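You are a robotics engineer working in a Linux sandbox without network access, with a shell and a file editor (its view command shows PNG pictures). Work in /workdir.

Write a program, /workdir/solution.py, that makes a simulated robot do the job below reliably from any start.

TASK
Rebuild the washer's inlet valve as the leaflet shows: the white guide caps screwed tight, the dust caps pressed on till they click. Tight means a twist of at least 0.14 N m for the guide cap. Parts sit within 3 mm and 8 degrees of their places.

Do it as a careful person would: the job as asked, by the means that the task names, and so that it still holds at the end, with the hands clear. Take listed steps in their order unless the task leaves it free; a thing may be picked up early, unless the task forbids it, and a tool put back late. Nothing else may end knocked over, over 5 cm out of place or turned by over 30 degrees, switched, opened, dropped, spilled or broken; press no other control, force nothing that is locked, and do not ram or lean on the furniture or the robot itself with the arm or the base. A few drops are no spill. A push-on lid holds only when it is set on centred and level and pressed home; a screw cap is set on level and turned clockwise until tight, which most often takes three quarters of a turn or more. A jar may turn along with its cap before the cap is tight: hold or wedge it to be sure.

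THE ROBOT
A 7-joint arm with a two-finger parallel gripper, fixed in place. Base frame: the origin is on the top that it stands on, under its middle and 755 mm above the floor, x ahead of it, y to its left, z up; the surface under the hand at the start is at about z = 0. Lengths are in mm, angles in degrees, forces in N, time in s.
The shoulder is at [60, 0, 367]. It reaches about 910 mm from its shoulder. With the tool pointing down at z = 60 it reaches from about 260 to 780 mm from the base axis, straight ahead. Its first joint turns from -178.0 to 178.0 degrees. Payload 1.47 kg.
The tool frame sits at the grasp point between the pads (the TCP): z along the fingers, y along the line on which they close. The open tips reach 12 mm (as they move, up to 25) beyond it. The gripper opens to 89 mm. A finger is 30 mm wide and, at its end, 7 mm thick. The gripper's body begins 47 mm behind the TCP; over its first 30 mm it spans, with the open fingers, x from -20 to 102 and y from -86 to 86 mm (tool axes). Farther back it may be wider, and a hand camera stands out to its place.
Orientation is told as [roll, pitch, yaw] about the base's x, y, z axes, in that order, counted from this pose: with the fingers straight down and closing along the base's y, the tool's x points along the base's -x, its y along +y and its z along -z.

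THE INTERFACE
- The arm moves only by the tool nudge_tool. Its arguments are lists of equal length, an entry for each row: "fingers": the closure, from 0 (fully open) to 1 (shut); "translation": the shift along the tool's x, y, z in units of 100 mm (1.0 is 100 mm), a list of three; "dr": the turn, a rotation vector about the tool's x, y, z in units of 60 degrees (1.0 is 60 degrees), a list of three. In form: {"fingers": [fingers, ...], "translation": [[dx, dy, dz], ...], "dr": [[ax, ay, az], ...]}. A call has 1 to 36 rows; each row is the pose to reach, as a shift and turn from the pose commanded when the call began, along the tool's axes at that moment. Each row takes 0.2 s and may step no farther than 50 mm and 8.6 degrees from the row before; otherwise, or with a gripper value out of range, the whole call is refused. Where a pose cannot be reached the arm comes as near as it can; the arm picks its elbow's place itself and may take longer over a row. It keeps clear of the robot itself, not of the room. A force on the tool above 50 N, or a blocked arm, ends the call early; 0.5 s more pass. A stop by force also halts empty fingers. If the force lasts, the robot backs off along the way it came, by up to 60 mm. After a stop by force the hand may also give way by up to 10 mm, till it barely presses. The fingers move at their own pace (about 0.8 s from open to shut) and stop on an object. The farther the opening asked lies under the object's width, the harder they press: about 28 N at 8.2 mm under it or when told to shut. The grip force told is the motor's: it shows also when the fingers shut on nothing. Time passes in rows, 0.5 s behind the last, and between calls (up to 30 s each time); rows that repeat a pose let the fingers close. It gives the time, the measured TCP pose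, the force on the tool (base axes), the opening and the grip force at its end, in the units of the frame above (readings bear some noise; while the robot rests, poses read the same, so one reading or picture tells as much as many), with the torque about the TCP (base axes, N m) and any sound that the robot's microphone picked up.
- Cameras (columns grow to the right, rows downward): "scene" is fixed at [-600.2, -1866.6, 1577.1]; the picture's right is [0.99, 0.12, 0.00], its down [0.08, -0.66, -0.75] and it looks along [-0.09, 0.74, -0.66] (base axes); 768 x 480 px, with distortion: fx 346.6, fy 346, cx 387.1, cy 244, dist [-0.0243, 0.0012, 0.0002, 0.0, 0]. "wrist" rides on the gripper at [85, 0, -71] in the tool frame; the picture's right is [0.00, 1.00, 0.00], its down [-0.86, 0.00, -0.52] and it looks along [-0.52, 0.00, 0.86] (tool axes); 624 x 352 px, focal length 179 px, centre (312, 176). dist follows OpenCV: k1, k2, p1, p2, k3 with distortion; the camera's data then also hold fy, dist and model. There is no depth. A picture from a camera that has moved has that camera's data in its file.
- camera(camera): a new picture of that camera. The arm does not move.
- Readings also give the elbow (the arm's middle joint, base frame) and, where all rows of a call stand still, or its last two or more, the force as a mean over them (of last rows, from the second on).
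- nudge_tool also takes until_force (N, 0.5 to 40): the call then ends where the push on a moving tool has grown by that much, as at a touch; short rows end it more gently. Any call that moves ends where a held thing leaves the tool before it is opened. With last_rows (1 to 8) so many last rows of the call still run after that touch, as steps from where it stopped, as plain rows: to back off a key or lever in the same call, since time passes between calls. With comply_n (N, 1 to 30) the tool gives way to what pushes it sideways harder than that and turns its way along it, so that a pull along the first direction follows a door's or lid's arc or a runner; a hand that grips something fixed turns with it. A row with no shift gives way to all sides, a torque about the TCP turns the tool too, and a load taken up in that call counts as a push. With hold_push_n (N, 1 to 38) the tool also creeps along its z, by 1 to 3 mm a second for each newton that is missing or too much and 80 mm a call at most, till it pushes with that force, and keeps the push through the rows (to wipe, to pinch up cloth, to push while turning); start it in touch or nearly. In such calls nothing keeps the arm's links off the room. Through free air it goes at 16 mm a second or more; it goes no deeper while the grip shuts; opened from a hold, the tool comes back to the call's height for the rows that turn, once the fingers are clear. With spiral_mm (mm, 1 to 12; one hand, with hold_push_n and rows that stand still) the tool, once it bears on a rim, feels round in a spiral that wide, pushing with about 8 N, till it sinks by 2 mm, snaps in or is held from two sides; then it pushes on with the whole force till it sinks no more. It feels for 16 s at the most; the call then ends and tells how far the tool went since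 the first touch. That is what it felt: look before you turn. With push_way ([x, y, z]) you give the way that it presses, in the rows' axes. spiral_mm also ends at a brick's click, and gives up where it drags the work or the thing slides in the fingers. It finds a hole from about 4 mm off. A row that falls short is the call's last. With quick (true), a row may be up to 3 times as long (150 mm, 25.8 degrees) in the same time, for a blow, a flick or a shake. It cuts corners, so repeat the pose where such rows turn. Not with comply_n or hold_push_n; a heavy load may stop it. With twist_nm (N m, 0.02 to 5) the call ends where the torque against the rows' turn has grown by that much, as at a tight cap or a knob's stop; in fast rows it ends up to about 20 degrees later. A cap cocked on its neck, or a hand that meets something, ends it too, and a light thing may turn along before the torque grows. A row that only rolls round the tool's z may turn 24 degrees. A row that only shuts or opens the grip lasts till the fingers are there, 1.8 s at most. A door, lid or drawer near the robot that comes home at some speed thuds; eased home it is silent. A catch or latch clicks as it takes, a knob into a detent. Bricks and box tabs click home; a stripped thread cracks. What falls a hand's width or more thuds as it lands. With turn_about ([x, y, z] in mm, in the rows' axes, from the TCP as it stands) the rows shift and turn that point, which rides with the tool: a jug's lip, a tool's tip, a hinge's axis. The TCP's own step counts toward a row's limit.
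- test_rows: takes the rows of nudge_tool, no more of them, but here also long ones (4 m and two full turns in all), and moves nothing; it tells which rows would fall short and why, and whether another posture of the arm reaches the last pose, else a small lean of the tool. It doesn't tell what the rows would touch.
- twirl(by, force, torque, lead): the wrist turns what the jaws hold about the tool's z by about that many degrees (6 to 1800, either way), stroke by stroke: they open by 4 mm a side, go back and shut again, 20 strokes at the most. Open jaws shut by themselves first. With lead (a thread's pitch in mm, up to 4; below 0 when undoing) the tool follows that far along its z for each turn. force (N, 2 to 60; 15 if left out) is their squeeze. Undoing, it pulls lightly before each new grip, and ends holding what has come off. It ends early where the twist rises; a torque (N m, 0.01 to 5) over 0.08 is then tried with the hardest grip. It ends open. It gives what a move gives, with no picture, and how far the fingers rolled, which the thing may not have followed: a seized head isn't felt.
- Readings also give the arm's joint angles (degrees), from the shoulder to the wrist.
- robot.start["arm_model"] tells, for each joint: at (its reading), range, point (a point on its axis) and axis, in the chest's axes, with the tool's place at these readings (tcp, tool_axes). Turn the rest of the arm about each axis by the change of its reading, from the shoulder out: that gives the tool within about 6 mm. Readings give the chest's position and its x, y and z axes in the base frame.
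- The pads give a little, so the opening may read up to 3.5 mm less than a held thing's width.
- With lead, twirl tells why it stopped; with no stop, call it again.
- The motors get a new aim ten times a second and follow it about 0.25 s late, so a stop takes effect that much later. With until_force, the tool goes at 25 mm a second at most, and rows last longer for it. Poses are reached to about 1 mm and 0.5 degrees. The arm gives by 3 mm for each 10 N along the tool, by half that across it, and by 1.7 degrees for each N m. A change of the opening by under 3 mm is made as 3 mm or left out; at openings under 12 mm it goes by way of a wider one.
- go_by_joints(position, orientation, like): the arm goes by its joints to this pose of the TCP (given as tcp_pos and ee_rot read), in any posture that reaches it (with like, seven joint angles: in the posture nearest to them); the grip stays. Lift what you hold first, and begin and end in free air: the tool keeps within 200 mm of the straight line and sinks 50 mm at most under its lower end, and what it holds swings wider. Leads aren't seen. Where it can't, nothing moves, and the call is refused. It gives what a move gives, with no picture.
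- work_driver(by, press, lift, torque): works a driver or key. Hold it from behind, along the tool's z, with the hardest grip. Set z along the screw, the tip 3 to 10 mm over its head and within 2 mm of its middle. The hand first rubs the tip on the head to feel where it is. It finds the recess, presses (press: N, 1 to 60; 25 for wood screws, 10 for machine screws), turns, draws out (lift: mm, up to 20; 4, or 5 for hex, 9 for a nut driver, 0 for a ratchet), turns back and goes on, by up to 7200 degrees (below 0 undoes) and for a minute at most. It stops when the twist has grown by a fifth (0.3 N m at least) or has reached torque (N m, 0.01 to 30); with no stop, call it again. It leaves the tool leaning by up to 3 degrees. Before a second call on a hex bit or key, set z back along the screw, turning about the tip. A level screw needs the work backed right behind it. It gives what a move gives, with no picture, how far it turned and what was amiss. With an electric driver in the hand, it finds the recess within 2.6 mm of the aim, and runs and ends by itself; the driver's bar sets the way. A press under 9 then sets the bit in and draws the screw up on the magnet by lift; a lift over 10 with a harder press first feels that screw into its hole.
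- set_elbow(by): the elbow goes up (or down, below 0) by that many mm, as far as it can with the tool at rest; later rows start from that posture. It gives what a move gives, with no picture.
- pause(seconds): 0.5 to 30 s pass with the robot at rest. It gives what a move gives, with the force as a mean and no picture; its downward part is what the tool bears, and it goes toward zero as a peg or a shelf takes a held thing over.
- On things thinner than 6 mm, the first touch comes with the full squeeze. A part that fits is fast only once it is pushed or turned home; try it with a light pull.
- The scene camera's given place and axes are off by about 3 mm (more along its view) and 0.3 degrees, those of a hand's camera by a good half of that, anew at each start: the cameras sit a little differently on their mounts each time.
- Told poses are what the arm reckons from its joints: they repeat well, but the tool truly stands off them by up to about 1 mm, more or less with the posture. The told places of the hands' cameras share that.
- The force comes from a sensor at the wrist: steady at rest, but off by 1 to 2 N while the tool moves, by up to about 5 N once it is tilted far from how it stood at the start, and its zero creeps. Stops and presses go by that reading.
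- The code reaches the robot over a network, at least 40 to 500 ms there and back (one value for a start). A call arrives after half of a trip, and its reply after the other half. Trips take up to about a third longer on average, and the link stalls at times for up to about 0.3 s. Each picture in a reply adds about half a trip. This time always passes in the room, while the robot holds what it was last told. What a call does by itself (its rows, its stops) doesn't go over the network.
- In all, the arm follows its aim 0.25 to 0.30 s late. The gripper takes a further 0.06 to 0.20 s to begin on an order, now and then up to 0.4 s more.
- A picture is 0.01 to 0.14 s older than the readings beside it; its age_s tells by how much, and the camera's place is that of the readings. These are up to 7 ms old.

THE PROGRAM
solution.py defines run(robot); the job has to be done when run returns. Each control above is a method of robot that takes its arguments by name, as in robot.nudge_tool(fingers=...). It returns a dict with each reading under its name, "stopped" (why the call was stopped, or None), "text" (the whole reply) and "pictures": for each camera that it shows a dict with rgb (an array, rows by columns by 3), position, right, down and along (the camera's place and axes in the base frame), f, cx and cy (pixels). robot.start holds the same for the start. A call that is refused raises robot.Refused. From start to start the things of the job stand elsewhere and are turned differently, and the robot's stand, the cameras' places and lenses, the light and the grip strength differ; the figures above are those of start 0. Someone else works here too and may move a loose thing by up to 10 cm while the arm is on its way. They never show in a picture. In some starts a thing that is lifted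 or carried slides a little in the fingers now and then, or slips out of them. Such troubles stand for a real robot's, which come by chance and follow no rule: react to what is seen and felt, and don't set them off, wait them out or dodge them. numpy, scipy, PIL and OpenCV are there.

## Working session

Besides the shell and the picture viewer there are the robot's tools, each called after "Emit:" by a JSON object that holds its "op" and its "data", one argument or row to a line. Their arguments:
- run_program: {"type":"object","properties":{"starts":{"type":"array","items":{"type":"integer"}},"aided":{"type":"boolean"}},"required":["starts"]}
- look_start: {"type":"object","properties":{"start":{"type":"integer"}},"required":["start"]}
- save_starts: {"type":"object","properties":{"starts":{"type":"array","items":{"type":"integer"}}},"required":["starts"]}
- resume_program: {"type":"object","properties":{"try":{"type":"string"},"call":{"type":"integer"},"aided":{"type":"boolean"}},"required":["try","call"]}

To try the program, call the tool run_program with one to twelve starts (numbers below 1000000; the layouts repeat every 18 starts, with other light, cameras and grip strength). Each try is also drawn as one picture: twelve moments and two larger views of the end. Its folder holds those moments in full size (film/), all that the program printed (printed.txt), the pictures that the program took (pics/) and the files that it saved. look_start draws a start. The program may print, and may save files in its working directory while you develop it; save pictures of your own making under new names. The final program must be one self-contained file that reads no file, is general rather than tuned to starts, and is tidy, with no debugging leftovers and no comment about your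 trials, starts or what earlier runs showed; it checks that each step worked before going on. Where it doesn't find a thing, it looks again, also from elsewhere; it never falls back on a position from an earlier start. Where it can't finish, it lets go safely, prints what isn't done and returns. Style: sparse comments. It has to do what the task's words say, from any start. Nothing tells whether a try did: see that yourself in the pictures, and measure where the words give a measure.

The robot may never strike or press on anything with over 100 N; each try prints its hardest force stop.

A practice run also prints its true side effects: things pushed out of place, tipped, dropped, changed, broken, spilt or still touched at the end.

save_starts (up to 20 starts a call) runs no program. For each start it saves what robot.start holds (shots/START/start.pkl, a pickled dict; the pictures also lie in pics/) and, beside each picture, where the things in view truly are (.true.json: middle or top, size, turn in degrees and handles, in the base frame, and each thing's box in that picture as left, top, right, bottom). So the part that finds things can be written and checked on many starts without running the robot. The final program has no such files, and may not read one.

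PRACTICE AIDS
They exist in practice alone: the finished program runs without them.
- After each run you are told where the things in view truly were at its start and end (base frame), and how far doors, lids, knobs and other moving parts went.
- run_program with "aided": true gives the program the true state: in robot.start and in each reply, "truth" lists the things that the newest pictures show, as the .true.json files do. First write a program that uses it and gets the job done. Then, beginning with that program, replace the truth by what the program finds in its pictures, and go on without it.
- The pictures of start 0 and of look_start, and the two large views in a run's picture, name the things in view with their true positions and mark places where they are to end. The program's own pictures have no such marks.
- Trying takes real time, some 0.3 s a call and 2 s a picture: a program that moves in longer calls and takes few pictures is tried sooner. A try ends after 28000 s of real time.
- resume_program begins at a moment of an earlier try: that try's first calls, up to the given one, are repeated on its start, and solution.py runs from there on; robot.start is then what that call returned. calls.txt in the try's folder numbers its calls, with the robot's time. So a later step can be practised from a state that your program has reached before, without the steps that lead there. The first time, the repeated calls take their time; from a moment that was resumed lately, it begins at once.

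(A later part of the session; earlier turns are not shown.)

Emit:
{"op": "run_program", "data": {
  "starts": [2,6,8,9,10,12,13,14,15,16,17,18],
  "aided": true
}}

```text
start 2: the program ran to its end; ended at 973 s after 684 calls; force stops 0; side effects: none; picture: runs/010_start2/film.png
truly, at the start (base frame, mm): inlet valve body middle [226.0, -192.0, 28.0], turned -92.0 degrees; red solenoid coil middle [297.0, -495.0, 19.0], turned -90.0 degrees; yellow solenoid coil middle [297.0, -560.0, 19.0], turned -90.0 degrees; blue solenoid coil middle [297.0, -430.0, 19.0], turned -90.0 degrees; guide cap middle [300.0, 165.0, 35.0], turned -90.0 degrees; guide cap middle [300.0, 95.0, 35.0], turned -90.0 degrees; guide cap middle [300.0, 25.0, 35.0], turned -90.0 degrees; red dust cap middle [178.0, -530.0, 25.0], turned -90.0 degrees; blue dust cap middle [178.0, -460.0, 25.0], turned -90.0 degrees; inlet valve leaflet middle [490.0, -200.0, 133.0], turned -90.0 degrees; juice jug middle [580.0, -570.0, 65.0], turned 0.0 degrees
truly, at the end (base frame, mm): inlet valve body middle [221.0, -194.0, 28.0], turned -126.0 degrees; red solenoid coil middle [243.0, -132.0, 76.0], turned -173.0 degrees; yellow solenoid coil middle [207.0, -183.0, 76.0], turned -126.0 degrees; blue solenoid coil middle [169.0, -235.0, 76.0], turned -125.0 degrees; guide cap middle [167.0, -234.0, 64.0], turned -124.0 degrees; guide cap middle [205.0, -182.0, 64.0], turned -139.0 degrees; guide cap middle [243.0, -130.0, 64.0], turned -93.0 degrees; red dust cap middle [279.0, -191.0, 54.0], turned -88.0 degrees; blue dust cap middle [236.0, -250.0, 54.0], turned -95.0 degrees; inlet valve leaflet middle [490.0, -200.0, 133.0], turned -90.0 degrees; green parts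 tray middle [240.0, -495.0, 6.0], turned -90.0 degrees; green parts tray middle [240.0, 95.0, 8.0], turned -90.0 degrees
t 972.4 calls 684 ['#639 NOT THERE blue dust cap [178.50 -459.50 5.00]']

start 6: the program ran to its end; ended at 868 s after 610 calls; force stops 0; side effects: none; picture: runs/010_start6/film.png
truly, at the start (base frame, mm): inlet valve body middle [292.0, -233.0, 28.0], turned -87.0 degrees; valve diaphragm middle [230.0, 110.0, 13.0], turned -90.0 degrees; red solenoid coil middle [347.0, -545.0, 19.0], turned -90.0 degrees; valve diaphragm middle [230.0, 45.0, 13.0], turned -90.0 degrees; yellow solenoid coil middle [347.0, -610.0, 19.0], turned -90.0 degrees; valve diaphragm middle [230.0, -20.0, 13.0], turned -90.0 degrees; blue solenoid coil middle [347.0, -480.0, 19.0], turned -90.0 degrees; inlet screen middle [285.0, -510.0, 16.0], turned -90.0 degrees; guide cap middle [350.0, 115.0, 35.0], turned -90.0 degrees; guide cap middle [350.0, 45.0, 35.0], turned -90.0 degrees; guide cap middle [350.0, -25.0, 35.0], turned -90.0 degrees; red dust cap middle [228.0, -580.0, 25.0], turned -90.0 degrees; blue dust cap middle [228.0, -510.0, 25.0], turned -90.0 degrees
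truly, at the end (base frame, mm): inlet valve body middle [291.0, -232.0, 28.0], turned -87.0 degrees; red solenoid coil middle [270.0, -169.0, 76.0], turned -87.0 degrees; yellow solenoid coil middle [273.0, -233.0, 76.0], turned -87.0 degrees; blue solenoid coil middle [276.0, -297.0, 76.0], turned -87.0 degrees; guide cap middle [274.0, -297.0, 64.0], turned -106.0 degrees; guide cap middle [271.0, -233.0, 64.0], turned -91.0 degrees; guide cap middle [267.0, -169.0, 64.0], turned -90.0 degrees; red dust cap middle [334.0, -194.0, 54.0], turned -90.0 degrees; blue dust cap middle [338.0, -266.0, 54.0], turned -90.0 degrees; inlet valve leaflet middle [540.0, -250.0, 133.0], turned -90.0 degrees; green parts tray middle [290.0, -545.0, 6.0], turned -90.0 degrees; green parts tray middle [289.0, 47.0, 8.0], turned -90.0 degrees
t 867.5 calls 610 []

start 8: the program ran to its end; ended at 886 s after 626 calls; force stops 0; side effects: none; picture: runs/010_start8/film.png
truly, at the start (base frame, mm): inlet valve body middle [252.0, -271.0, 28.0], turned -86.0 degrees; steel plunger middle [240.0, 60.0, 20.0], turned -90.0 degrees; red solenoid coil middle [297.0, -595.0, 19.0], turned -90.0 degrees; steel plunger middle [240.0, -5.0, 20.0], turned -90.0 degrees; yellow solenoid coil middle [297.0, -660.0, 19.0], turned -90.0 degrees; steel plunger middle [240.0, -70.0, 20.0], turned -90.0 degrees; blue solenoid coil middle [297.0, -530.0, 19.0], turned -90.0 degrees; inlet screen middle [235.0, -560.0, 16.0], turned -90.0 degrees; inlet screen middle [235.0, -630.0, 16.0], turned -90.0 degrees; guide cap middle [300.0, 65.0, 35.0], turned -90.0 degrees; guide cap middle [300.0, -5.0, 35.0], turned -90.0 degrees; guide cap middle [300.0, -75.0, 35.0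], turned -90.0 degrees; red dust cap middle [178.0, -630.0, 25.0], turned -90.0 degrees; blue dust cap middle [178.0, -560.0, 25.0], turned -90.0 degrees; inlet valve leaflet middle [490.0, -300.0, 133.0], turned -90.0 degrees; green parts tray middle [240.0, -595.0, 6.0], turned -90.0 degrees
truly, at the end (base frame, mm): inlet valve body middle [251.0, -271.0, 28.0], turned -85.0 degrees; red solenoid coil middle [227.0, -209.0, 76.0], turned -123.0 degrees; yellow solenoid coil middle [233.0, -273.0, 76.0], turned -85.0 degrees; blue solenoid coil middle [238.0, -336.0, 76.0], turned -86.0 degrees; guide cap middle [236.0, -336.0, 64.0], turned -90.0 degrees; guide cap middle [231.0, -273.0, 64.0], turned -89.0 degrees; guide cap middle [226.0, -209.0, 64.0], turned -90.0 degrees; red dust cap middle [293.0, -231.0, 54.0], turned -90.0 degrees; blue dust cap middle [299.0, -303.0, 54.0], turned -89.0 degrees; inlet valve leaflet middle [490.0, -300.0, 133.0], turned -90.0 degrees; green parts tray middle [240.0, -5.0, 8.0], turned -90.0 degrees; green parts tray middle [240.0, -595.0, 6.0], turned -90.0 degrees
t 885.6 calls 626 []

start 9: the program ran to its end; ended at 918 s after 641 calls; force stops 1, the hardest at 62 N; side effects: none; picture: runs/010_start9/film.png
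truly, at the start (base frame, mm): inlet valve body middle [289.0, -290.0, 28.0], turned -89.0 degrees; valve diaphragm middle [230.0, 60.0, 13.0], turned -90.0 degrees; steel plunger middle [290.0, 60.0, 20.0], turned -90.0 degrees; red solenoid coil middle [347.0, -595.0, 19.0], turned -90.0 degrees; valve diaphragm middle [230.0, -5.0, 13.0], turned -90.0 degrees; steel plunger middle [290.0, -5.0, 20.0], turned -90.0 degrees; yellow solenoid coil middle [347.0, -660.0, 19.0], turned -90.0 degrees; valve diaphragm middle [230.0, -70.0, 13.0], turned -90.0 degrees; steel plunger middle [290.0, -70.0, 20.0], turned -90.0 degrees; blue solenoid coil middle [347.0, -530.0, 19.0], turned -90.0 degrees; inlet screen middle [285.0, -560.0, 16.0], turned -90.0 degrees; inlet screen middle [285.0, -630.0, 16.0], turned -90.0 degrees; guide cap middle [350.0, 65.0, 35.0], turned -90.0 degrees; guide cap middle [350.0, -5.0, 35.0], turned -90.0 degrees; guide cap middle [350.0, -75.0, 35.0], turned -90.0 degrees; red dust cap middle [228.0, -630.0, 25.0], turned -90.0 degrees
truly, at the end (base frame, mm): inlet valve body middle [288.0, -290.0, 28.0], turned -89.0 degrees; red solenoid coil middle [269.0, -227.0, 76.0], turned -89.0 degrees; yellow solenoid coil middle [270.0, -291.0, 76.0], turned -89.0 degrees; blue solenoid coil middle [272.0, -355.0, 76.0], turned -88.0 degrees; guide cap middle [270.0, -355.0, 64.0], turned -90.0 degrees; guide cap middle [268.0, -291.0, 64.0], turned -90.0 degrees; guide cap middle [267.0, -227.0, 64.0], turned -148.0 degrees; red dust cap middle [333.0, -253.0, 54.0], turned -90.0 degrees; blue dust cap middle [334.0, -325.0, 54.0], turned -90.0 degrees; inlet valve leaflet middle [540.0, -300.0, 133.0], turned -90.0 degrees; green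 parts tray middle [290.0, -5.0, 8.0], turned -90.0 degrees; green parts tray middle [290.0, -595.0, 6.0], turned -90.0 degrees
t 917.5 calls 641 []

start 10: the program ran to its end; ended at 1035 s after 619 calls; force stops 0; side effects: none; picture: runs/010_start10/film.png
truly, at the start (base frame, mm): inlet valve body middle [232.0, -297.0, 28.0], turned -90.0 degrees; steel plunger middle [240.0, 60.0, 20.0], turned -90.0 degrees; red solenoid coil middle [297.0, -595.0, 19.0], turned -90.0 degrees; steel plunger middle [240.0, -5.0, 20.0], turned -90.0 degrees; yellow solenoid coil middle [297.0, -660.0, 19.0], turned -90.0 degrees; blue solenoid coil middle [297.0, -530.0, 19.0], turned -90.0 degrees; inlet screen middle [235.0, -560.0, 16.0], turned -90.0 degrees; inlet screen middle [235.0, -630.0, 16.0], turned -90.0 degrees; guide cap middle [300.0, 65.0, 35.0], turned -90.0 degrees; guide cap middle [300.0, -5.0, 35.0], turned -90.0 degrees; guide cap middle [300.0, -75.0, 35.0], turned -90.0 degrees; red dust cap middle [178.0, -630.0, 25.0], turned -90.0 degrees; blue dust cap middle [178.0, -560.0, 25.0], turned -90.0 degrees; green parts tray middle [240.0, -595.0, 6.0], turned -90.0 degrees
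truly, at the end (base frame, mm): inlet valve body middle [231.0, -297.0, 28.0], turned -90.0 degrees; red solenoid coil middle [214.0, -232.0, 76.0], turned -91.0 degrees; yellow solenoid coil middle [214.0, -297.0, 76.0], turned -91.0 degrees; blue solenoid coil middle [213.0, -361.0, 76.0], turned -91.0 degrees; guide cap middle [211.0, -297.0, 64.0], turned -90.0 degrees; guide cap middle [211.0, -361.0, 64.0], turned 109.0 degrees; guide cap middle [212.0, -233.0, 64.0], turned -90.0 degrees; red dust cap middle [277.0, -261.0, 54.0], turned -90.0 degrees; blue dust cap middle [276.0, -333.0, 54.0], turned -90.0 degrees; inlet valve leaflet middle [490.0, -300.0, 133.0], turned -90.0 degrees; green parts tray middle [240.0, -5.0, 8.0], turned -90.0 degrees; green parts tray middle [240.0, -595.0, 6.0], turned -90.0 degrees
t 1034.7 calls 619 []

start 12: the program ran to its end; ended at 1008 s after 638 calls; force stops 0; side effects: none; picture: runs/010_start12/film.png
truly, at the start (base frame, mm): inlet valve body middle [293.0, -227.0, 28.0], turned -91.0 degrees; valve diaphragm middle [230.0, 110.0, 13.0], turned -90.0 degrees; steel plunger middle [290.0, 110.0, 20.0], turned -90.0 degrees; red solenoid coil middle [347.0, -545.0, 19.0], turned -90.0 degrees; valve diaphragm middle [230.0, 45.0, 13.0], turned -90.0 degrees; steel plunger middle [290.0, 45.0, 20.0], turned -90.0 degrees; yellow solenoid coil middle [347.0, -610.0, 19.0], turned -90.0 degrees; valve diaphragm middle [230.0, -20.0, 13.0], turned -90.0 degrees; steel plunger middle [290.0, -20.0, 20.0], turned -90.0 degrees; blue solenoid coil middle [347.0, -480.0, 19.0], turned -90.0 degrees; inlet screen middle [285.0, -510.0, 16.0], turned -90.0 degrees; guide cap middle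 [350.0, 115.0, 35.0], turned -90.0 degrees; guide cap middle [350.0, 45.0, 35.0], turned -90.0 degrees; guide cap middle [350.0, -25.0, 35.0], turned -90.0 degrees; red dust cap middle [228.0, -580.0, 25.0], turned -90.0 degrees; blue dust cap middle [228.0, -510.0, 25.0], turned -90.0 degrees
truly, at the end (base frame, mm): inlet valve body middle [293.0, -227.0, 28.0], turned -91.0 degrees; red solenoid coil middle [276.0, -162.0, 76.0], turned -91.0 degrees; yellow solenoid coil middle [275.0, -227.0, 76.0], turned -91.0 degrees; blue solenoid coil middle [274.0, -290.0, 76.0], turned -91.0 degrees; guide cap middle [272.0, -291.0, 64.0], turned -90.0 degrees; guide cap middle [273.0, -227.0, 64.0], turned -90.0 degrees; guide cap middle [275.0, -163.0, 64.0], turned -109.0 degrees; red dust cap middle [339.0, -192.0, 54.0], turned -90.0 degrees; blue dust cap middle [338.0, -264.0, 54.0], turned -90.0 degrees; inlet valve leaflet middle [540.0, -250.0, 133.0], turned -90.0 degrees; green parts tray middle [290.0, -545.0, 6.0], turned -90.0 degrees; green parts tray middle [290.0, 46.0, 8.0], turned -90.0 degrees
t 1007.9 calls 638 ['#64 NOT THERE diaphragm [229.00 44.50 5.00]', '#73 NOT THERE diaphragm [284.50 -580.50 5.00]']

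start 13: the program ran to its end; ended at 933 s after 619 calls; force stops 0; side effects: none; picture: runs/010_start13/film.png
truly, at the start (base frame, mm): inlet valve body middle [244.0, -298.0, 28.0], turned -88.0 degrees; steel plunger middle [240.0, 60.0, 20.0], turned -90.0 degrees; red solenoid coil middle [297.0, -595.0, 19.0], turned -90.0 degrees; steel plunger middle [240.0, -5.0, 20.0], turned -90.0 degrees; yellow solenoid coil middle [297.0, -660.0, 19.0], turned -90.0 degrees; steel plunger middle [240.0, -70.0, 20.0], turned -90.0 degrees; blue solenoid coil middle [297.0, -530.0, 19.0], turned -90.0 degrees; inlet screen middle [235.0, -560.0, 16.0], turned -90.0 degrees; inlet screen middle [235.0, -630.0, 16.0], turned -90.0 degrees; guide cap middle [300.0, 65.0, 35.0], turned -90.0 degrees; guide cap middle [300.0, -5.0, 35.0], turned -90.0 degrees; guide cap middle [300.0, -75.0, 35.0], turned -90.0 degrees; red dust cap middle [178.0, -630.0, 25.0], turned -90.0 degrees; blue dust cap middle [178.0, -560.0, 25.0], turned -90.0 degrees; inlet valve leaflet middle [490.0, -300.0, 133.0], turned -90.0 degrees; sparkling water jug middle [580.0, 70.0, 65.0], turned 0.0 degrees
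truly, at the end (base frame, mm): inlet valve body middle [243.0, -299.0, 28.0], turned -88.0 degrees; red solenoid coil middle [223.0, -236.0, 76.0], turned -82.0 degrees; yellow solenoid coil middle [225.0, -300.0, 76.0], turned -88.0 degrees; blue solenoid coil middle [226.0, -363.0, 76.0], turned -44.0 degrees; guide cap middle [225.0, -364.0, 64.0], turned -114.0 degrees; guide cap middle [223.0, -300.0, 64.0], turned -90.0 degrees; guide cap middle [221.0, -236.0, 64.0], turned -86.0 degrees; red dust cap middle [287.0, -262.0, 54.0], turned -90.0 degrees; blue dust cap middle [289.0, -334.0, 54.0], turned -90.0 degrees; inlet valve leaflet middle [490.0, -300.0, 133.0], turned -90.0 degrees; green parts tray middle [240.0, -5.0, 8.0], turned -90.0 degrees; green parts tray middle [240.0, -595.0, 6.0], turned -90.0 degrees
t 932.8 calls 619 []

start 14: the program ran to its end; ended at 0 s after 1 calls; force stops 0; side effects: none; picture: runs/010_start14/film.png
truly, at the start (base frame, mm): inlet valve body middle [293.0, -286.0, 28.0], turned -91.0 degrees; steel plunger middle [290.0, 60.0, 20.0], turned -90.0 degrees; red solenoid coil middle [347.0, -595.0, 19.0], turned -90.0 degrees; steel plunger middle [290.0, -5.0, 20.0], turned -90.0 degrees; yellow solenoid coil middle [347.0, -660.0, 19.0], turned -90.0 degrees; steel plunger middle [290.0, -70.0, 20.0], turned -90.0 degrees; blue solenoid coil middle [347.0, -530.0, 19.0], turned -90.0 degrees; guide cap middle [350.0, 65.0, 35.0], turned -90.0 degrees; guide cap middle [350.0, -5.0, 35.0], turned -90.0 degrees; guide cap middle [350.0, -75.0, 35.0], turned -90.0 degrees; red dust cap middle [228.0, -630.0, 25.0], turned -90.0 degrees; blue dust cap middle [228.0, -560.0, 25.0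], turned -90.0 degrees; inlet valve leaflet middle [540.0, -300.0, 133.0], turned -90.0 degrees; sparkling water jug middle [630.0, 70.0, 65.0], turned 0.0 degrees; green parts tray middle [290.0, -5.0, 8.0], turned -90.0 degrees
truly, at the end (base frame, mm): inlet valve body middle [293.0, -286.0, 28.0], turned -91.0 degrees; steel plunger middle [290.0, 60.0, 20.0], turned -90.0 degrees; red solenoid coil middle [347.0, -595.0, 19.0], turned -90.0 degrees; steel plunger middle [290.0, -5.0, 20.0], turned -90.0 degrees; yellow solenoid coil middle [347.0, -660.0, 19.0], turned -90.0 degrees; steel plunger middle [290.0, -70.0, 20.0], turned -90.0 degrees; blue solenoid coil middle [347.0, -530.0, 19.0], turned -90.0 degrees; guide cap middle [350.0, 65.0, 35.0], turned -90.0 degrees; guide cap middle [350.0, -5.0, 35.0], turned -90.0 degrees; guide cap middle [350.0, -75.0, 35.0], turned -90.0 degrees; red dust cap middle [228.0, -630.0, 25.0], turned -90.0 degrees; blue dust cap middle [228.0, -560.0, 25.0], turned -90.0 degrees; inlet valve leaflet middle [540.0, -300.0, 133.0], turned -90.0 degrees; sparkling water jug middle [630.0, 70.0, 65.0], turned 0.0 degrees; green parts tray middle [290.0, -5.0, 8.0], turned -90.0 degrees
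^^^^^^^^^^^
                                       translation=np.outer(shares, shift / 100).tolist(),
                                       ^^^^^^^^^^^^^^^^^^^^^^^^^^^^^^^^^^^^^^^^^^^^^^^^^^^
                                       dr=np.outer(shares, spin / 60).tolist(), **guards)
                                       ^^^^^^^^^^^^^^^^^^^^^^^^^^^^^^^^^^^^^^^^^^^^^^^^^^
  File "solution.py", line 858, in call
    r = getattr(s.r, name)(**kw)
           ~~~~~~~~~~~~^^
Refused: -0.0011261261261261701 is not a number from 0 to 1

t 0.0 calls 1 []

start 15: the program ran to its end; ended at 895 s after 602 calls; force stops 0; side effects: none; picture: runs/010_start15/film.png
truly, at the start (base frame, mm): inlet valve body middle [288.0, -285.0, 28.0], turned -95.0 degrees; steel plunger middle [290.0, 60.0, 20.0], turned -90.0 degrees; red solenoid coil middle [347.0, -595.0, 19.0], turned -90.0 degrees; steel plunger middle [290.0, -5.0, 20.0], turned -90.0 degrees; yellow solenoid coil middle [347.0, -660.0, 19.0], turned -90.0 degrees; steel plunger middle [290.0, -70.0, 20.0], turned -90.0 degrees; blue solenoid coil middle [347.0, -530.0, 19.0], turned -90.0 degrees; inlet screen middle [285.0, -560.0, 16.0], turned -90.0 degrees; inlet screen middle [285.0, -630.0, 16.0], turned -90.0 degrees; guide cap middle [350.0, 65.0, 35.0], turned -90.0 degrees; guide cap middle [350.0, -5.0, 35.0], turned -90.0 degrees; guide cap middle [350.0, -75.0, 35.0], turned -90.0 degrees; red dust cap middle [228.0, -630.0, 25.0], turned -90.0 degrees; blue dust cap middle [228.0, -560.0, 25.0], turned -90.0 degrees; inlet valve leaflet middle [540.0, -300.0, 133.0], turned -90.0 degrees; green parts tray middle [290.0, -5.0, 8.0], turned -90.0 degrees
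truly, at the end (base frame, mm): inlet valve body middle [288.0, -284.0, 28.0], turned -96.0 degrees; red solenoid coil middle [277.0, -218.0, 76.0], turned -96.0 degrees; yellow solenoid coil middle [270.0, -281.0, 76.0], turned -96.0 degrees; blue solenoid coil middle [264.0, -345.0, 76.0], turned -96.0 degrees; guide cap middle [262.0, -345.0, 64.0], turned -90.0 degrees; guide cap middle [268.0, -282.0, 64.0], turned -90.0 degrees; guide cap middle [275.0, -218.0, 64.0], turned -90.0 degrees; red dust cap middle [337.0, -252.0, 54.0], turned -90.0 degrees; blue dust cap middle [330.0, -324.0, 54.0], turned -90.0 degrees; inlet valve leaflet middle [540.0, -300.0, 133.0], turned -90.0 degrees; green parts tray middle [290.0, -4.0, 8.0], turned -90.0 degrees; green parts tray middle [290.0, -595.0, 6.0], turned -90.0 degrees
t 894.6 calls 602 []

start 16: the program ran to its end; ended at 896 s after 612 calls; force stops 0; side effects: none; picture: runs/010_start16/film.png
truly, at the start (base frame, mm): inlet valve body middle [270.0, -300.0, 28.0], turned -90.0 degrees; valve diaphragm middle [230.0, 60.0, 13.0], turned -90.0 degrees; steel plunger middle [290.0, 60.0, 20.0], turned -90.0 degrees; red solenoid coil middle [347.0, -595.0, 19.0], turned -90.0 degrees; valve diaphragm middle [230.0, -5.0, 13.0], turned -90.0 degrees; steel plunger middle [290.0, -5.0, 20.0], turned -90.0 degrees; yellow solenoid coil middle [347.0, -660.0, 19.0], turned -90.0 degrees; valve diaphragm middle [230.0, -70.0, 13.0], turned -90.0 degrees; steel plunger middle [290.0, -70.0, 20.0], turned -90.0 degrees; blue solenoid coil middle [347.0, -530.0, 19.0], turned -90.0 degrees; inlet screen middle [285.0, -560.0, 16.0], turned -90.0 degrees; inlet screen middle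 [285.0, -630.0, 16.0], turned -90.0 degrees; guide cap middle [350.0, 65.0, 35.0], turned -90.0 degrees; guide cap middle [350.0, -5.0, 35.0], turned -90.0 degrees; guide cap middle [350.0, -75.0, 35.0], turned -90.0 degrees; red dust cap middle [228.0, -630.0, 25.0], turned -90.0 degrees
truly, at the end (base frame, mm): inlet valve body middle [270.0, -299.0, 28.0], turned -90.0 degrees; red solenoid coil middle [252.0, -235.0, 76.0], turned -90.0 degrees; yellow solenoid coil middle [252.0, -299.0, 76.0], turned -90.0 degrees; blue solenoid coil middle [252.0, -363.0, 76.0], turned -96.0 degrees; guide cap middle [249.0, -363.0, 64.0], turned -90.0 degrees; guide cap middle [250.0, -299.0, 64.0], turned -108.0 degrees; guide cap middle [250.0, -235.0, 64.0], turned -113.0 degrees; red dust cap middle [315.0, -263.0, 54.0], turned -90.0 degrees; blue dust cap middle [315.0, -335.0, 54.0], turned -90.0 degrees; inlet valve leaflet middle [540.0, -300.0, 133.0], turned -90.0 degrees; green parts tray middle [290.0, -5.0, 8.0], turned -90.0 degrees; green parts tray middle [290.0, -595.0, 6.0], turned -90.0 degrees
t 895.4 calls 612 []

start 17: the program ran to its end; ended at 838 s after 605 calls; force stops 0; side effects: none; picture: runs/010_start17/film.png
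truly, at the start (base frame, mm): inlet valve body middle [270.0, -300.0, 28.0], turned -90.0 degrees; valve diaphragm middle [230.0, 60.0, 13.0], turned -90.0 degrees; steel plunger middle [290.0, 60.0, 20.0], turned -90.0 degrees; red solenoid coil middle [347.0, -595.0, 19.0], turned -90.0 degrees; valve diaphragm middle [230.0, -5.0, 13.0], turned -90.0 degrees; steel plunger middle [290.0, -5.0, 20.0], turned -90.0 degrees; yellow solenoid coil middle [347.0, -660.0, 19.0], turned -90.0 degrees; valve diaphragm middle [230.0, -70.0, 13.0], turned -90.0 degrees; blue solenoid coil middle [347.0, -530.0, 19.0], turned -90.0 degrees; inlet screen middle [285.0, -560.0, 16.0], turned -90.0 degrees; inlet screen middle [285.0, -630.0, 16.0], turned -90.0 degrees; guide cap middle [350.0, 65.0, 35.0], turned -90.0 degrees; guide cap middle [350.0, -5.0, 35.0], turned -90.0 degrees; guide cap middle [350.0, -75.0, 35.0], turned -90.0 degrees; red dust cap middle [228.0, -630.0, 25.0], turned -90.0 degrees; blue dust cap middle [228.0, -560.0, 25.0], turned -90.0 degrees
truly, at the end (base frame, mm): inlet valve body middle [270.0, -299.0, 28.0], turned -90.0 degrees; red solenoid coil middle [252.0, -235.0, 76.0], turned -90.0 degrees; yellow solenoid coil middle [252.0, -298.0, 76.0], turned -90.0 degrees; blue solenoid coil middle [251.0, -362.0, 76.0], turned -85.0 degrees; guide cap middle [250.0, -363.0, 64.0], turned -90.0 degrees; guide cap middle [250.0, -299.0, 64.0], turned -84.0 degrees; guide cap middle [250.0, -235.0, 64.0], turned -89.0 degrees; red dust cap middle [315.0, -263.0, 54.0], turned -90.0 degrees; blue dust cap middle [315.0, -335.0, 54.0], turned -90.0 degrees; inlet valve leaflet middle [540.0, -300.0, 133.0], turned -90.0 degrees; green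 parts tray middle [290.0, -4.0, 8.0], turned -90.0 degrees; green parts tray middle [290.0, -595.0, 6.0], turned -90.0 degrees
t 837.7 calls 605 []

start 18: the program ran to its end; ended at 1005 s after 640 calls; force stops 0; side effects: none; picture: runs/010_start18/film.png
truly, at the start (base frame, mm): inlet valve body middle [237.0, -236.0, 28.0], turned -96.0 degrees; valve diaphragm middle [180.0, 110.0, 13.0], turned -90.0 degrees; steel plunger middle [240.0, 110.0, 20.0], turned -90.0 degrees; red solenoid coil middle [297.0, -545.0, 19.0], turned -90.0 degrees; valve diaphragm middle [180.0, 45.0, 13.0], turned -90.0 degrees; steel plunger middle [240.0, 45.0, 20.0], turned -90.0 degrees; yellow solenoid coil middle [297.0, -610.0, 19.0], turned -90.0 degrees; valve diaphragm middle [180.0, -20.0, 13.0], turned -90.0 degrees; steel plunger middle [240.0, -20.0, 20.0], turned -90.0 degrees; blue solenoid coil middle [297.0, -480.0, 19.0], turned -90.0 degrees; inlet screen middle [235.0, -510.0, 16.0], turned -90.0 degrees; inlet screen middle [235.0, -580.0, 16.0], turned -90.0 degrees; guide cap middle [300.0, 115.0, 35.0], turned -90.0 degrees; guide cap middle [300.0, 45.0, 35.0], turned -90.0 degrees; guide cap middle [300.0, -25.0, 35.0], turned -90.0 degrees; red dust cap middle [178.0, -580.0, 25.0], turned -90.0 degrees
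truly, at the end (base frame, mm): inlet valve body middle [238.0, -233.0, 28.0], turned -97.0 degrees; red solenoid coil middle [228.0, -167.0, 76.0], turned -98.0 degrees; yellow solenoid coil middle [220.0, -230.0, 76.0], turned -97.0 degrees; blue solenoid coil middle [212.0, -294.0, 76.0], turned -97.0 degrees; guide cap middle [210.0, -294.0, 64.0], turned -91.0 degrees; guide cap middle [218.0, -230.0, 64.0], turned -91.0 degrees; guide cap middle [226.0, -167.0, 64.0], turned -106.0 degrees; red dust cap middle [287.0, -203.0, 54.0], turned -90.0 degrees; blue dust cap middle [278.0, -274.0, 54.0], turned -90.0 degrees; inlet valve leaflet middle [490.0, -250.0, 133.0], turned -90.0 degrees; green parts tray middle [240.0, 46.0, 8.0], turned -90.0 degrees; green parts tray middle [240.0, -545.0, 6.0], turned -90.0 degrees
t 1004.1 calls 640 ['#65 NOT THERE diaphragm [180.00 46.00 5.00]']
```

```bash
cd /workdir/runs; for s in 12 18; do echo "--- $s"; grep -B3 -A12 'NOT THERE' 010_start$s/log.txt | grep -E 'stock|NOT|near|pic' | cut -c1-250| head -14; done; echo; grep -B6 -A6 'NOT THERE' 010_start2/log.txt | cut -c1-250; echo; grep -h '>>' 010_*/log.txt | grep -v snap | cut -c1-250; grep -h ODD 010_*/log.txt | sed 's/.*ODD//' | sort | uniq -c | sort -rn | head -20 | cut -c1-200
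```

```text
--- 12
#61    pic t94 [312.00 46.30 149.80] gap 88.30 J [-6 -21 21 171 15 29 1] [guide cap [350.00 45.00 35.00] -90.00 0 5.00] [[[293.00 -227.00] -91.00]]  
#61 stock guide cap 349 115 1.13; guide cap 350 44 1.04; diaphragm 229 44 1.01; diaphragm 229 -20 0.94; guide cap 349 -24 0.85; plunger 290 -20 1.06; plunger 290 46 0.99; plunger 290 109 0.90; plunger 403 -12 0.45;
#64    pic t100 [233.40 44.50 74.10] gap 36.50 J [-6 -4 23 177 14 17 2] [steel plunger [290.00 45.00 20.00] -90.00 0 5.00] [[[293.00 -227.00] -91.00]]  
#64 NOT THERE diaphragm [229.00 44.50 5.00]
#70    pic t110 [312.70 -545.80 150.60] gap 88.80 J [-68 37 3 95 -3 48 -64] [red solenoid coil [347.00 -545.00 19.00] -90.00 0 5.00] [[[293.00 -227.00] -91.00]]  
#70 stock blue coil 344 -480 1.20; blue dust cap 228 -508 1.12; red coil 344 -544 1.06; yellow coil 344 -609 1.05; red dust cap 228 -579 0.98; diaphragm 284 -580 0.45; screen 284 -510 0.83;
#73    pic t116 [284.50 -580.90 74.30] gap 35.60 J [-71 49 2 87 -2 43 -67] [inlet screen [285.00 -580.00 16.00] -90.00 0 5.00] [[[293.00 -227.00] -91.00]]  
#73 NOT THERE diaphragm [284.50 -580.50 5.00]
#79    pic t127 [311.90 46.20 149.70] gap 88.80 J [-6 -21 21 171 15 30 0] [guide cap [350.00 45.00 35.00] -90.00 0 5.00] [[[293.00 -227.00] -91.00]]  
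#79 stock guide cap 349 116 1.13; guide cap 349 44 1.06; diaphragm 223 115 0.96; diaphragm 229 -20 0.89; guide cap 349 -24 0.84; plunger 290 -20 1.07; plunger 290 46 1.05; plunger 290 110 0.79;
#82    pic t133 [225.40 115.10 74.10] gap 35.60 J [6 -2 33 176 25 13 14] [valve diaphragm [224.00 115.00 13.00] -84.00 0 5.00] [[[293.00 -227.00] -91.00]]  
#82 near diaphragm 0.71 [223.22 114.64 5.00] -90.00
#86    pic t138 [226.10 114.60 39.10] gap 11.10 J [15 13 17 174 7 0 24] [valve diaphragm [224.00 115.00 13.00] -84.00 0 5.00] [[[293.00 -227.00] -91.00]]  
#92    pic t148 [275.40 -226.30 101.70] gap 11.10 J [-45 5 0 156 -12 24 -34] [valve diaphragm [273.00 -227.00 76.00] -84.00 0 68.00] [[[293.00 -227.00] -91.00]]  
--- 18
#62    pic t94 [284.10 51.80 150.00] gap 88.70 J [12 -27 2 176 1 31 12] [guide cap [300.00 45.00 35.00] -90.00 0 5.00] [[[237.00 -236.00] -96.00]]  
#62 stock guide cap 300 116 1.17; diaphragm 180 46 0.97; guide cap 302 46 0.96; diaphragm 180 -20 0.89; guide cap 300 -24 0.83; plunger 242 -18 1.13; plunger 242 46 0.92; plunger 242 109 0.81;
#65    pic t101 [186.60 45.40 73.30] gap 35.60 J [18 -7 0 181 13 22 5] [valve diaphragm [196.00 71.00 13.00] -93.00 0 5.00] [[[237.00 -236.00] -96.00]]  
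#65 NOT THERE diaphragm [180.00 46.00 5.00]
#72    pic t112 [260.30 -549.80 149.60] gap 88.70 J [-70 34 0 100 0 46 -70] [red solenoid coil [297.00 -545.00 19.00] -90.00 0 5.00] [[[237.00 -236.00] -96.00]]  
#72 stock blue coil 296 -480 1.26; yellow coil 296 -610 1.14; blue dust cap 178 -510 1.05; red coil 296 -544 1.04; red dust cap 178 -580 0.98; screen 236 -510 0.87; screen 236 -580 0.80;
#76    pic t123 [283.90 51.10 150.10] gap 88.70 J [12 -27 2 176 2 31 12] [guide cap [300.00 45.00 35.00] -90.00 0 5.00] [[[237.00 -236.00] -96.00]]  
#76 stock guide cap 302 115 1.15; diaphragm 216 103 1.04; guide cap 300 44 1.02; diaphragm 180 -20 0.95; guide cap 300 -24 0.84; plunger 242 -18 1.12; plunger 242 109 1.10; plunger 242 46 0.98;
#79    pic t129 [219.80 102.60 73.70] gap 35.60 J [28 -2 7 177 22 14 13] [steel plunger [240.00 110.00 20.00] -90.00 0 5.00] [[[237.00 -236.00] -96.00]]  
#79 near diaphragm 0.42 [215.69 103.56 5.00] -90.00
#83    pic t134 [219.10 103.20 39.40] gap 10.80 J [23 13 17 173 42 3 -2] [valve diaphragm [215.00 103.00 13.00] -105.00 0 5.00] [[[237.00 -236.00] -96.00]]  
#89    pic t143 [222.40 -232.70 101.90] gap 10.80 J [-14 1 -39 162 -16 23 -38] [valve diaphragm [218.00 -233.00 76.00] -105.00 0 68.00] [[[237.00 -236.00] -96.00]]  

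#630 valve [221.19 -194.00] -125.99 0.25
#630 check 0.66 0.50
#630 ===== blue dust cap [36 45]
#636    pic t905 [260.20 -494.20 150.40] gap 88.80 J [-71 26 3 114 -2 40 -66] [blue dust cap [178.00 -460.00 25.00] -90.00 0 5.00] [[[221.00 -194.00] -126.00]]  
#636 stock blue dust cap 178 -460 1.05;
#639    pic t908 [178.20 -459.50 83.00] gap 53.50 J [-76 27 1 127 -1 26 -75] [blue dust cap [229.00 -450.00 25.00] -95.00 0 5.00] [[[221.00 -194.00] -126.00]]  
#639 NOT THERE blue dust cap [178.50 -459.50 5.00]
#645    pic t919 [268.50 97.90 149.60] gap 88.80 J [23 -27 3 177 3 31 23] [red solenoid coil [243.00 -132.00 76.00] -173.00 0 62.00] [[[221.00 -194.00] -126.00]]  
#645 stock
#649    pic t926 [260.80 -494.20 150.10] gap 88.80 J [-71 26 4 113 -2 41 -66] [blue dust cap [229.00 -450.00 25.00] -95.00 0 5.00] [[[221.00 -194.00] -126.00]]  
#649 stock blue dust cap 230 -450 1.02;
#652    pic t929 [229.30 -450.60 83.50] gap 53.50 J [-72 28 2 126 -2 27 -68] [blue dust cap [229.00 -450.00 25.00] -95.00 0 5.00] [[[221.00 -194.00] -126.00]]  
#652 near blue dust cap 0.67 [228.88 -450.12 5.00] -90.00

#3 >> out of reach, approached as far as the arm can: row 14 (row 14: joint 2, 7 at its end (1 is at the shoulder); short by 6.0 mm and 10.0 degrees) [380.40 -219.50 330.10] [334.20 -236.80 286.50]
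#5 >> out of reach, approached as far as the arm can: row 1 (row 1: joint 2, 7 at its end (1 is at the shoulder); short by 4.0 mm and 7.0 degrees) [334.20 -236.80 286.50] [333.20 -236.40 287.50]
#67 >> stopped in row 3: the held thing left the tool; the commanded pose is now the measured one [236.20 -4.50 39.20] [236.10 -4.80 38.60]
#67 >> stopped in row 3: the held thing left the tool; the commanded pose is now the measured one [234.00 -4.40 38.80] [234.10 -4.50 39.10]
#66 >> out of reach, approached as far as the arm can: row 1 (row 1: the arm would meet the robot's body; short by 4.0 mm and 0.0 degrees) [186.60 45.40 73.30] [187.00 45.80 79.80]
#111 >> stopped in row 3: the held thing left the tool; the commanded pose is now the measured one [186.70 -18.90 38.40] [187.00 -18.90 38.80]
#70 >> stopped in row 3: the held thing left the tool; the commanded pose is now the measured one [186.80 29.20 38.80] [187.30 29.40 38.10]
#85 >> stopped in row 3: the force on the tool passed its limit at 62 N (the readings are from after the stop); the commanded pose is now the measured one [287.20 -34.30 52.10] [287.90 -33.80 49.30]
#106 >> stopped in row 3: the held thing left the tool; the commanded pose is now the measured one [286.40 -34.40 39.20] [286.30 -33.90 39.40]
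      4  [[steel plunger [290.00 -4.00 20.00] -91.00 8]]
      4  [[steel plunger [290.00 -4.00 20.00] -91.00 6]]
      3  [[valve diaphragm [225.00 -362.00 49.00] -89.00 10]]
      3  [[steel plunger [290.00 -5.00 20.00] -91.00 5]]
      3  [[steel plunger [290.00 -4.00 20.00] -90.00 8]]
      1  [[steel plunger [290.00 -5.00 20.00] -91.00 6]]
      1  [[steel plunger [290.00 -4.00 20.00] -91.00 7]]
```

```bash
cd /workdir/runs; grep -n -B22 -A4 '>> stop' 010_start9/log.txt | cut -c1-200; echo; sed -n '/===== guide cap \[0/,/===== red coil/p' 010_start2/log.txt | grep -v -E 'stock|near' | cut -c1-150
```

```text
17-#36    pic t54 [233.50 59.80 74.10] gap 36.30 J [-4 -3 26 177 19 16 3] [valve diaphragm [230.00 60.00 13.00] -90.00 0 5.00] [[[289.00 -290.00] -89.00]]  
18-#36 near diaphragm 0.76 [229.43 59.42 5.00] -90.00
19-#40    pic t58 [233.80 59.20 39.30] gap 10.50 J [2 12 12 175 -1 3 15] [valve diaphragm [230.00 59.00 13.00] -90.00 0 5.00] []  
20-#45    pic t65 [274.50 -354.10 101.80] gap 10.50 J [-56 19 0 135 -15 32 -43] [valve diaphragm [271.00 -354.00 75.00] -90.00 0 67.00] [[[289.00 -290.00] -89.00]]  
21-#45 valve [288.56 -289.99] -88.79 0.67
22-#45 in hand 0.43 0.50
23-#47 down 41.10 [0.00 0.00] [0.20 0.20 0.30] [0.04 0.01 -0.01]
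24-#55    pic t77 [308.70 -289.50 135.10] gap 88.70 J [-54 6 4 147 -1 27 -48] [valve diaphragm [270.00 -355.00 48.00] -91.00 0 40.00] [[[289.00 -290.00] -89.00]]  
25-#55 valve [288.53 -290.11] -88.89 0.63
26-#55 check 0.59 0.75
27-#55 ===== diaphragm [0 -20]
28-#61    pic t84 [307.80 -1.90 150.00] gap 88.70 J [-13 -23 17 173 13 30 -9] [guide cap [350.00 -5.00 35.00] -90.00 0 5.00] [[[289.00 -290.00] -89.00]]  
29-#61 stock diaphragm 230 -71 1.06; diaphragm 230 -6 0.96; guide cap 350 64 0.94; guide cap 350 -6 0.92; guide cap 350 -76 0.92; plunger 290 58 1.06; plunger 290 -5 1.02; plunger 290 -71 0.89;
30-#64    pic t89 [233.90 -70.60 74.40] gap 35.60 J [-33 -3 11 177 -12 15 -10] [valve diaphragm [230.00 -70.00 13.00] -90.00 0 5.00] [[[289.00 -290.00] -89.00]]  
31-#64 near diaphragm 0.76 [229.23 -70.25 5.00] -90.00
32-#68    pic t94 [233.40 -70.30 39.30] gap 9.30 J [-27 12 -5 172 -47 6 15] [steel plunger [290.00 -70.00 20.00] -90.00 0 5.00] [[[289.00 -290.00] -89.00]]  
33-#76    pic t104 [307.30 -593.70 149.50] gap 88.30 J [-67 45 0 81 0 54 -68] [red solenoid coil [347.00 -595.00 19.00] -90.00 0 5.00] [[[289.00 -290.00] -89.00]]  
34-#76 stock blue coil 345 -530 1.40; red coil 345 -596 1.23; yellow coil 345 -660 1.20; blue dust cap 228 -560 1.04; red dust cap 228 -630 0.87; screen 284 -630 0.72; screen 284 -560 0.64;
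35-#80    pic t114 [308.10 -1.70 150.20] gap 88.30 J [-13 -23 16 173 12 30 -8] [guide cap [350.00 -5.00 35.00] -90.00 0 5.00] [[[289.00 -290.00] -89.00]]  
36-#80 stock guide cap 350 -6 1.07; guide cap 350 64 1.06; diaphragm 284 -35 1.05; diaphragm 228 -6 0.98; guide cap 350 -76 0.95; plunger 290 -71 1.11; plunger 290 -5 1.01; plunger 290 58 0.99;
37-#83    pic t119 [285.20 -34.90 74.20] gap 35.60 J [-24 1 14 174 -5 9 -5] [valve diaphragm [285.00 -34.00 13.00] -86.00 0 5.00] [[[289.00 -290.00] -89.00]]  
38-#83 near diaphragm 0.77 [284.72 -34.13 5.00] -90.00
39:#85 >> stopped in row 3: the force on the tool passed its limit at 62 N (the readings are from after the stop); the commanded pose is now the measured one [287.20 -34.30 52.10] [287.90 -33.80 49.30
40-#87    pic t124 [288.30 -34.30 50.50] gap 9.30 J [-20 11 2 171 -30 1 11] [valve diaphragm [285.00 -34.00 13.00] -86.00 0 5.00] [[[289.00 -290.00] -89.00]] ODD [[steel plunger [290.00 -4.00 20.00] -
41-#96    pic t136 [307.80 -593.70 150.20] gap 88.70 J [-67 45 0 81 0 54 -68] [red solenoid coil [347.00 -595.00 19.00] -90.00 0 5.00] [[[289.00 -290.00] -89.00]]  
42-#96 stock blue coil 345 -530 1.33; yellow coil 345 -660 1.16; red coil 345 -594 1.12; blue dust cap 228 -560 1.05; red dust cap 228 -630 0.85; screen 285 -630 0.81; screen 285 -560 0.79;
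43-#100    pic t145 [307.90 -2.20 149.70] gap 88.70 J [-13 -23 16 173 13 30 -9] [guide cap [350.00 -5.00 35.00] -90.00 0 5.00] [[[289.00 -290.00] -89.00]] ODD [[steel plunger [290.00 -4.00 20.00] -90.
44-#100 stock guide cap 350 64 1.10; guide cap 350 -6 1.07; diaphragm 284 -35 1.04; diaphragm 230 -6 1.00; guide cap 350 -76 0.98; plunger 290 -71 1.14; plunger 290 58 1.04; plunger 290 -4 1.01;
45-#103    pic t151 [284.80 -35.00 74.80] gap 36.30 J [-25 1 15 174 -6 8 -5] [valve diaphragm [285.00 -34.00 13.00] -86.00 0 5.00] [[[289.00 -290.00] -89.00]] ODD [[steel plunger [290.00 -4.00 20.00] 
46-#103 near diaphragm 0.77 [284.81 -33.95 5.00] -90.00
47:#106 >> stopped in row 3: the held thing left the tool; the commanded pose is now the measured one [286.40 -34.40 39.20] [286.30 -33.90 39.40]
48-#107    pic t155 [286.30 -33.90 39.40] gap 10.50 J [-9 14 -7 170 -28 -2 12] [valve diaphragm [285.00 -34.00 13.00] -86.00 0 5.00] [[[289.00 -290.00] -89.00]] ODD [[steel plunger [290.00 -4.00 20.00
49-#112    pic t161 [269.60 -290.40 101.90] gap 10.50 J [-51 10 -2 150 -6 22 -48] [valve diaphragm [269.00 -291.00 75.00] -86.00 0 67.00] [[[289.00 -290.00] -89.00]]  
50-#112 valve [288.50 -289.80] -88.87 0.67
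51-#112 in hand 0.30 1.25

#277 ===== guide cap [0 -20]
#284    pic t389 [267.80 98.00 150.00] gap 88.80 J [23 -27 3 176 3 31 24] [guide cap [300.00 95.00 35.00] -90.00 0 5.00] [[[226.00 -192.00] -92.00]]  
#287    pic t393 [301.00 93.70 99.00] gap 60.10 J [19 -4 2 171 0 13 22] [guide cap [300.00 95.00 35.00] -90.00 0 5.00] [[[226.00 -192.00] -92.00]]  
#291    pic t399 [301.10 95.10 40.70] gap 38.00 J [22 16 -2 168 -5 -4 26] [guide cap [300.00 95.00 35.00] -90.00 0 5.00] [[[226.00 -192.00] -92.00]]  
#297    pic t406 [205.50 -191.20 125.20] gap 38.00 J [-27 -18 -35 174 -27 23 -35] [guide cap [205.00 -191.00 119.00] -90.00 0 89.00] [[[226.00 -192.00
#297 valve [226.24 -192.06] -92.27 0.58
#297 in hand 0.51 0.25
#299 down 40.30 [0.00 0.00] [-1.00 0.70 -0.10] [0.04 0.05 0.00]
#301   stroke 195.80 [0.09 -0.02 0.01] [-1.40 1.90 -12.50] [-0.20 0.65 0.39] [26 10 -62 170 57 11 104]
#307   stroke 433.40 [-0.11 0.02 0.03] [-0.50 5.40 4.60] [0.40 0.45 0.91] [25 10 -60 169 59 11 102]
#313   stroke 671.30 [0.17 0.08 0.01] [-3.90 3.60 3.20] [-0.60 0.95 0.43] [22 11 -57 169 60 11 101]
#319   stroke 907.90 [0.10 0.13 0.02] [-3.60 3.80 5.20] [-0.60 0.85 -0.16] [19 11 -54 169 61 10 101]
#325   stroke 1085.70 [0.11 0.12 -0.14] [-0.60 -0.60 -1.60] [0.00 0.00 0.00] [4 8 -41 170 53 7 48]
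#326   step [0.03 -0.02 0.06] [0.10 -0.10 -7.50] [-0.10 0.80 0.10]
#327   step [0.44 0.10 0.13] [-4.90 7.90 18.20] [-0.60 0.40 -0.20]
#328   step [0.13 0.07 0.14] [-0.10 0.40 -9.00] [-0.60 0.50 -0.20]
#329   step [-0.44 -0.38 -0.05] [-3.20 5.40 0.30] [0.20 0.50 -0.50]
#330   step [-0.18 -0.39 0.15] [-3.00 3.80 0.00] [-0.30 0.30 -0.40]
#331   step [0.03 0.01 0.19] [0.40 1.00 -7.80] [-0.30 0.80 -0.50]
#332   step [0.01 -0.05 0.03] [0.30 -0.10 -8.20] [-0.20 0.20 -0.40]
#333   step [0.06 0.00 0.01] [-0.40 1.50 -7.70] [-0.20 0.80 -0.40]
#334   step [0.03 0.03 0.07] [-0.60 1.30 -7.80] [-0.20 0.40 -0.30]
#335   step [0.02 0.10 0.11] [0.50 0.90 -8.90] [-0.20 0.00 -0.50]
#336   step [0.05 0.13 0.10] [0.60 1.10 -9.30] [0.00 0.70 -0.20]
#337   step [0.00 -0.27 0.13] [-1.20 2.10 -3.80] [-0.60 -0.20 -0.40]
#338   step [-0.05 -0.16 0.18] [-0.70 3.30 -3.30] [0.40 0.70 -0.40]
#339   step [0.01 -0.05 0.04] [0.50 -0.50 -8.30] [0.30 0.20 -0.40]
#340   step [-0.08 -0.16 0.26] [0.40 2.90 -4.50] [0.30 0.70 -0.30]
#340 screwed 1085.70 14 [-0.08 -0.16 0.26] 33.80
#351    pic t497 [246.10 -191.90 135.20] gap 88.40 J [-42 -14 -5 170 -3 24 -44] [guide cap [207.00 -189.00 64.00] -136.00 0 34.00] [[[223.00 -200.00] 
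#351 valve [219.46 -186.44] -92.24 0.03
#351 check 0.33 -0.75
#351 ===== guide cap [-64 -20]
#358    pic t504 [268.30 97.70 149.90] gap 88.40 J [23 -27 3 176 3 31 23] [guide cap [300.00 25.00 35.00] -90.00 0 5.00] [[[223.00 -200.00] -123.00]] 
#361    pic t509 [299.70 24.70 99.20] gap 60.40 J [11 -7 -6 174 -3 13 8] [guide cap [300.00 25.00 35.00] -90.00 0 5.00] [[[223.00 -200.00] -123.00]]  
#365    pic t515 [300.20 24.80 40.80] gap 38.00 J [4 15 4 171 9 -6 -1] [guide cap [300.00 25.00 35.00] -90.00 0 5.00] [[[223.00 -200.00] -123.00]]  
#370    pic t522 [208.00 -126.70 124.80] gap 38.00 J [3 -50 -71 178 -69 51 1] [guide cap [208.00 -127.00 119.00] -90.00 0 89.00] [[[223.00 -200.00] -1
#370 valve [226.80 -189.49] -92.04 0.04
#376    pic t529 [300.10 -249.90 249.70] gap 38.00 J [-45 -18 -1 149 0 49 -46] [guide cap [300.00 -250.00 244.00] -90.00 0 214.00] [[[223.00 -200.00] 
#376 spotted [224.54 -200.02 0.00] -122.77
#380    pic t535 [244.80 -200.10 150.10] gap 38.00 J [-36 -17 -14 168 -9 28 -42] [guide cap [245.00 -200.00 144.00] -90.00 0 114.00] [[[223.00 -200.00
#380 valve [224.23 -200.13] -122.72 0.51
#383    pic t538 [240.70 -135.10 124.50] gap 38.00 J [-32 -20 -8 178 -7 22 -32] [guide cap [241.00 -135.00 119.00] -90.00 0 89.00] [[[223.00 -200.00] 
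#383 valve [223.94 -199.86] -122.86 0.51
#383 in hand 0.50 0.25
#385 down 40.40 [0.00 0.00] [-3.00 0.30 5.50] [-0.01 0.07 -0.03]
#387   stroke 170.70 [0.02 -0.09 0.04] [-2.50 0.10 -4.50] [-0.69 -0.15 -0.15] [-32 0 -5 176 -1 3 135]
#393   stroke 440.20 [-0.17 -0.04 -0.01] [1.50 4.00 -1.40] [-0.39 0.75 -0.36] [-14 1 -20 176 9 3 128]
#399   stroke 702.80 [0.05 -0.10 0.05] [-0.40 2.00 -2.90] [-0.99 0.55 0.00] [4 2 -32 176 26 3 116]
#405   stroke 958.00 [0.03 -0.15 0.02] [0.90 0.20 -3.20] [-0.09 0.15 0.52] [11 4 -35 174 38 4 112]
#410   stroke 1066.00 [0.12 0.23 -0.10] [-7.50 0.60 17.90] [0.00 0.00 0.00] [-16 3 -15 176 16 1 -11]
#411   step [0.10 -0.21 0.23] [0.60 -1.30 -4.90] [-0.20 0.10 0.10]
#412   step [0.22 -0.28 0.15] [0.10 -1.60 -5.90] [-0.30 0.60 3.20]
#413   step [0.55 -0.41 0.09] [-0.50 -1.40 -13.70] [0.00 0.90 3.90]
#414   step [-0.23 0.23 -0.03] [3.60 4.90 -4.60] [0.90 0.80 2.30]
#415   step [0.46 -0.49 0.35] [0.80 -1.10 -12.40] [1.50 0.80 3.00]
#415 screwed 1066.00 4 [0.46 -0.49 0.35] 36.80
#424    pic t615 [243.70 -199.80 135.30] gap 88.80 J [-33 -13 -17 169 -9 24 -41] [guide cap [205.00 -182.00 64.00] -139.00 0 34.00] [[[221.00 -194.00]
#424 valve [218.75 -193.88] -123.66 0.29
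#424 check 0.19 -3.00
#424 ===== red coil [-64 -20]
```

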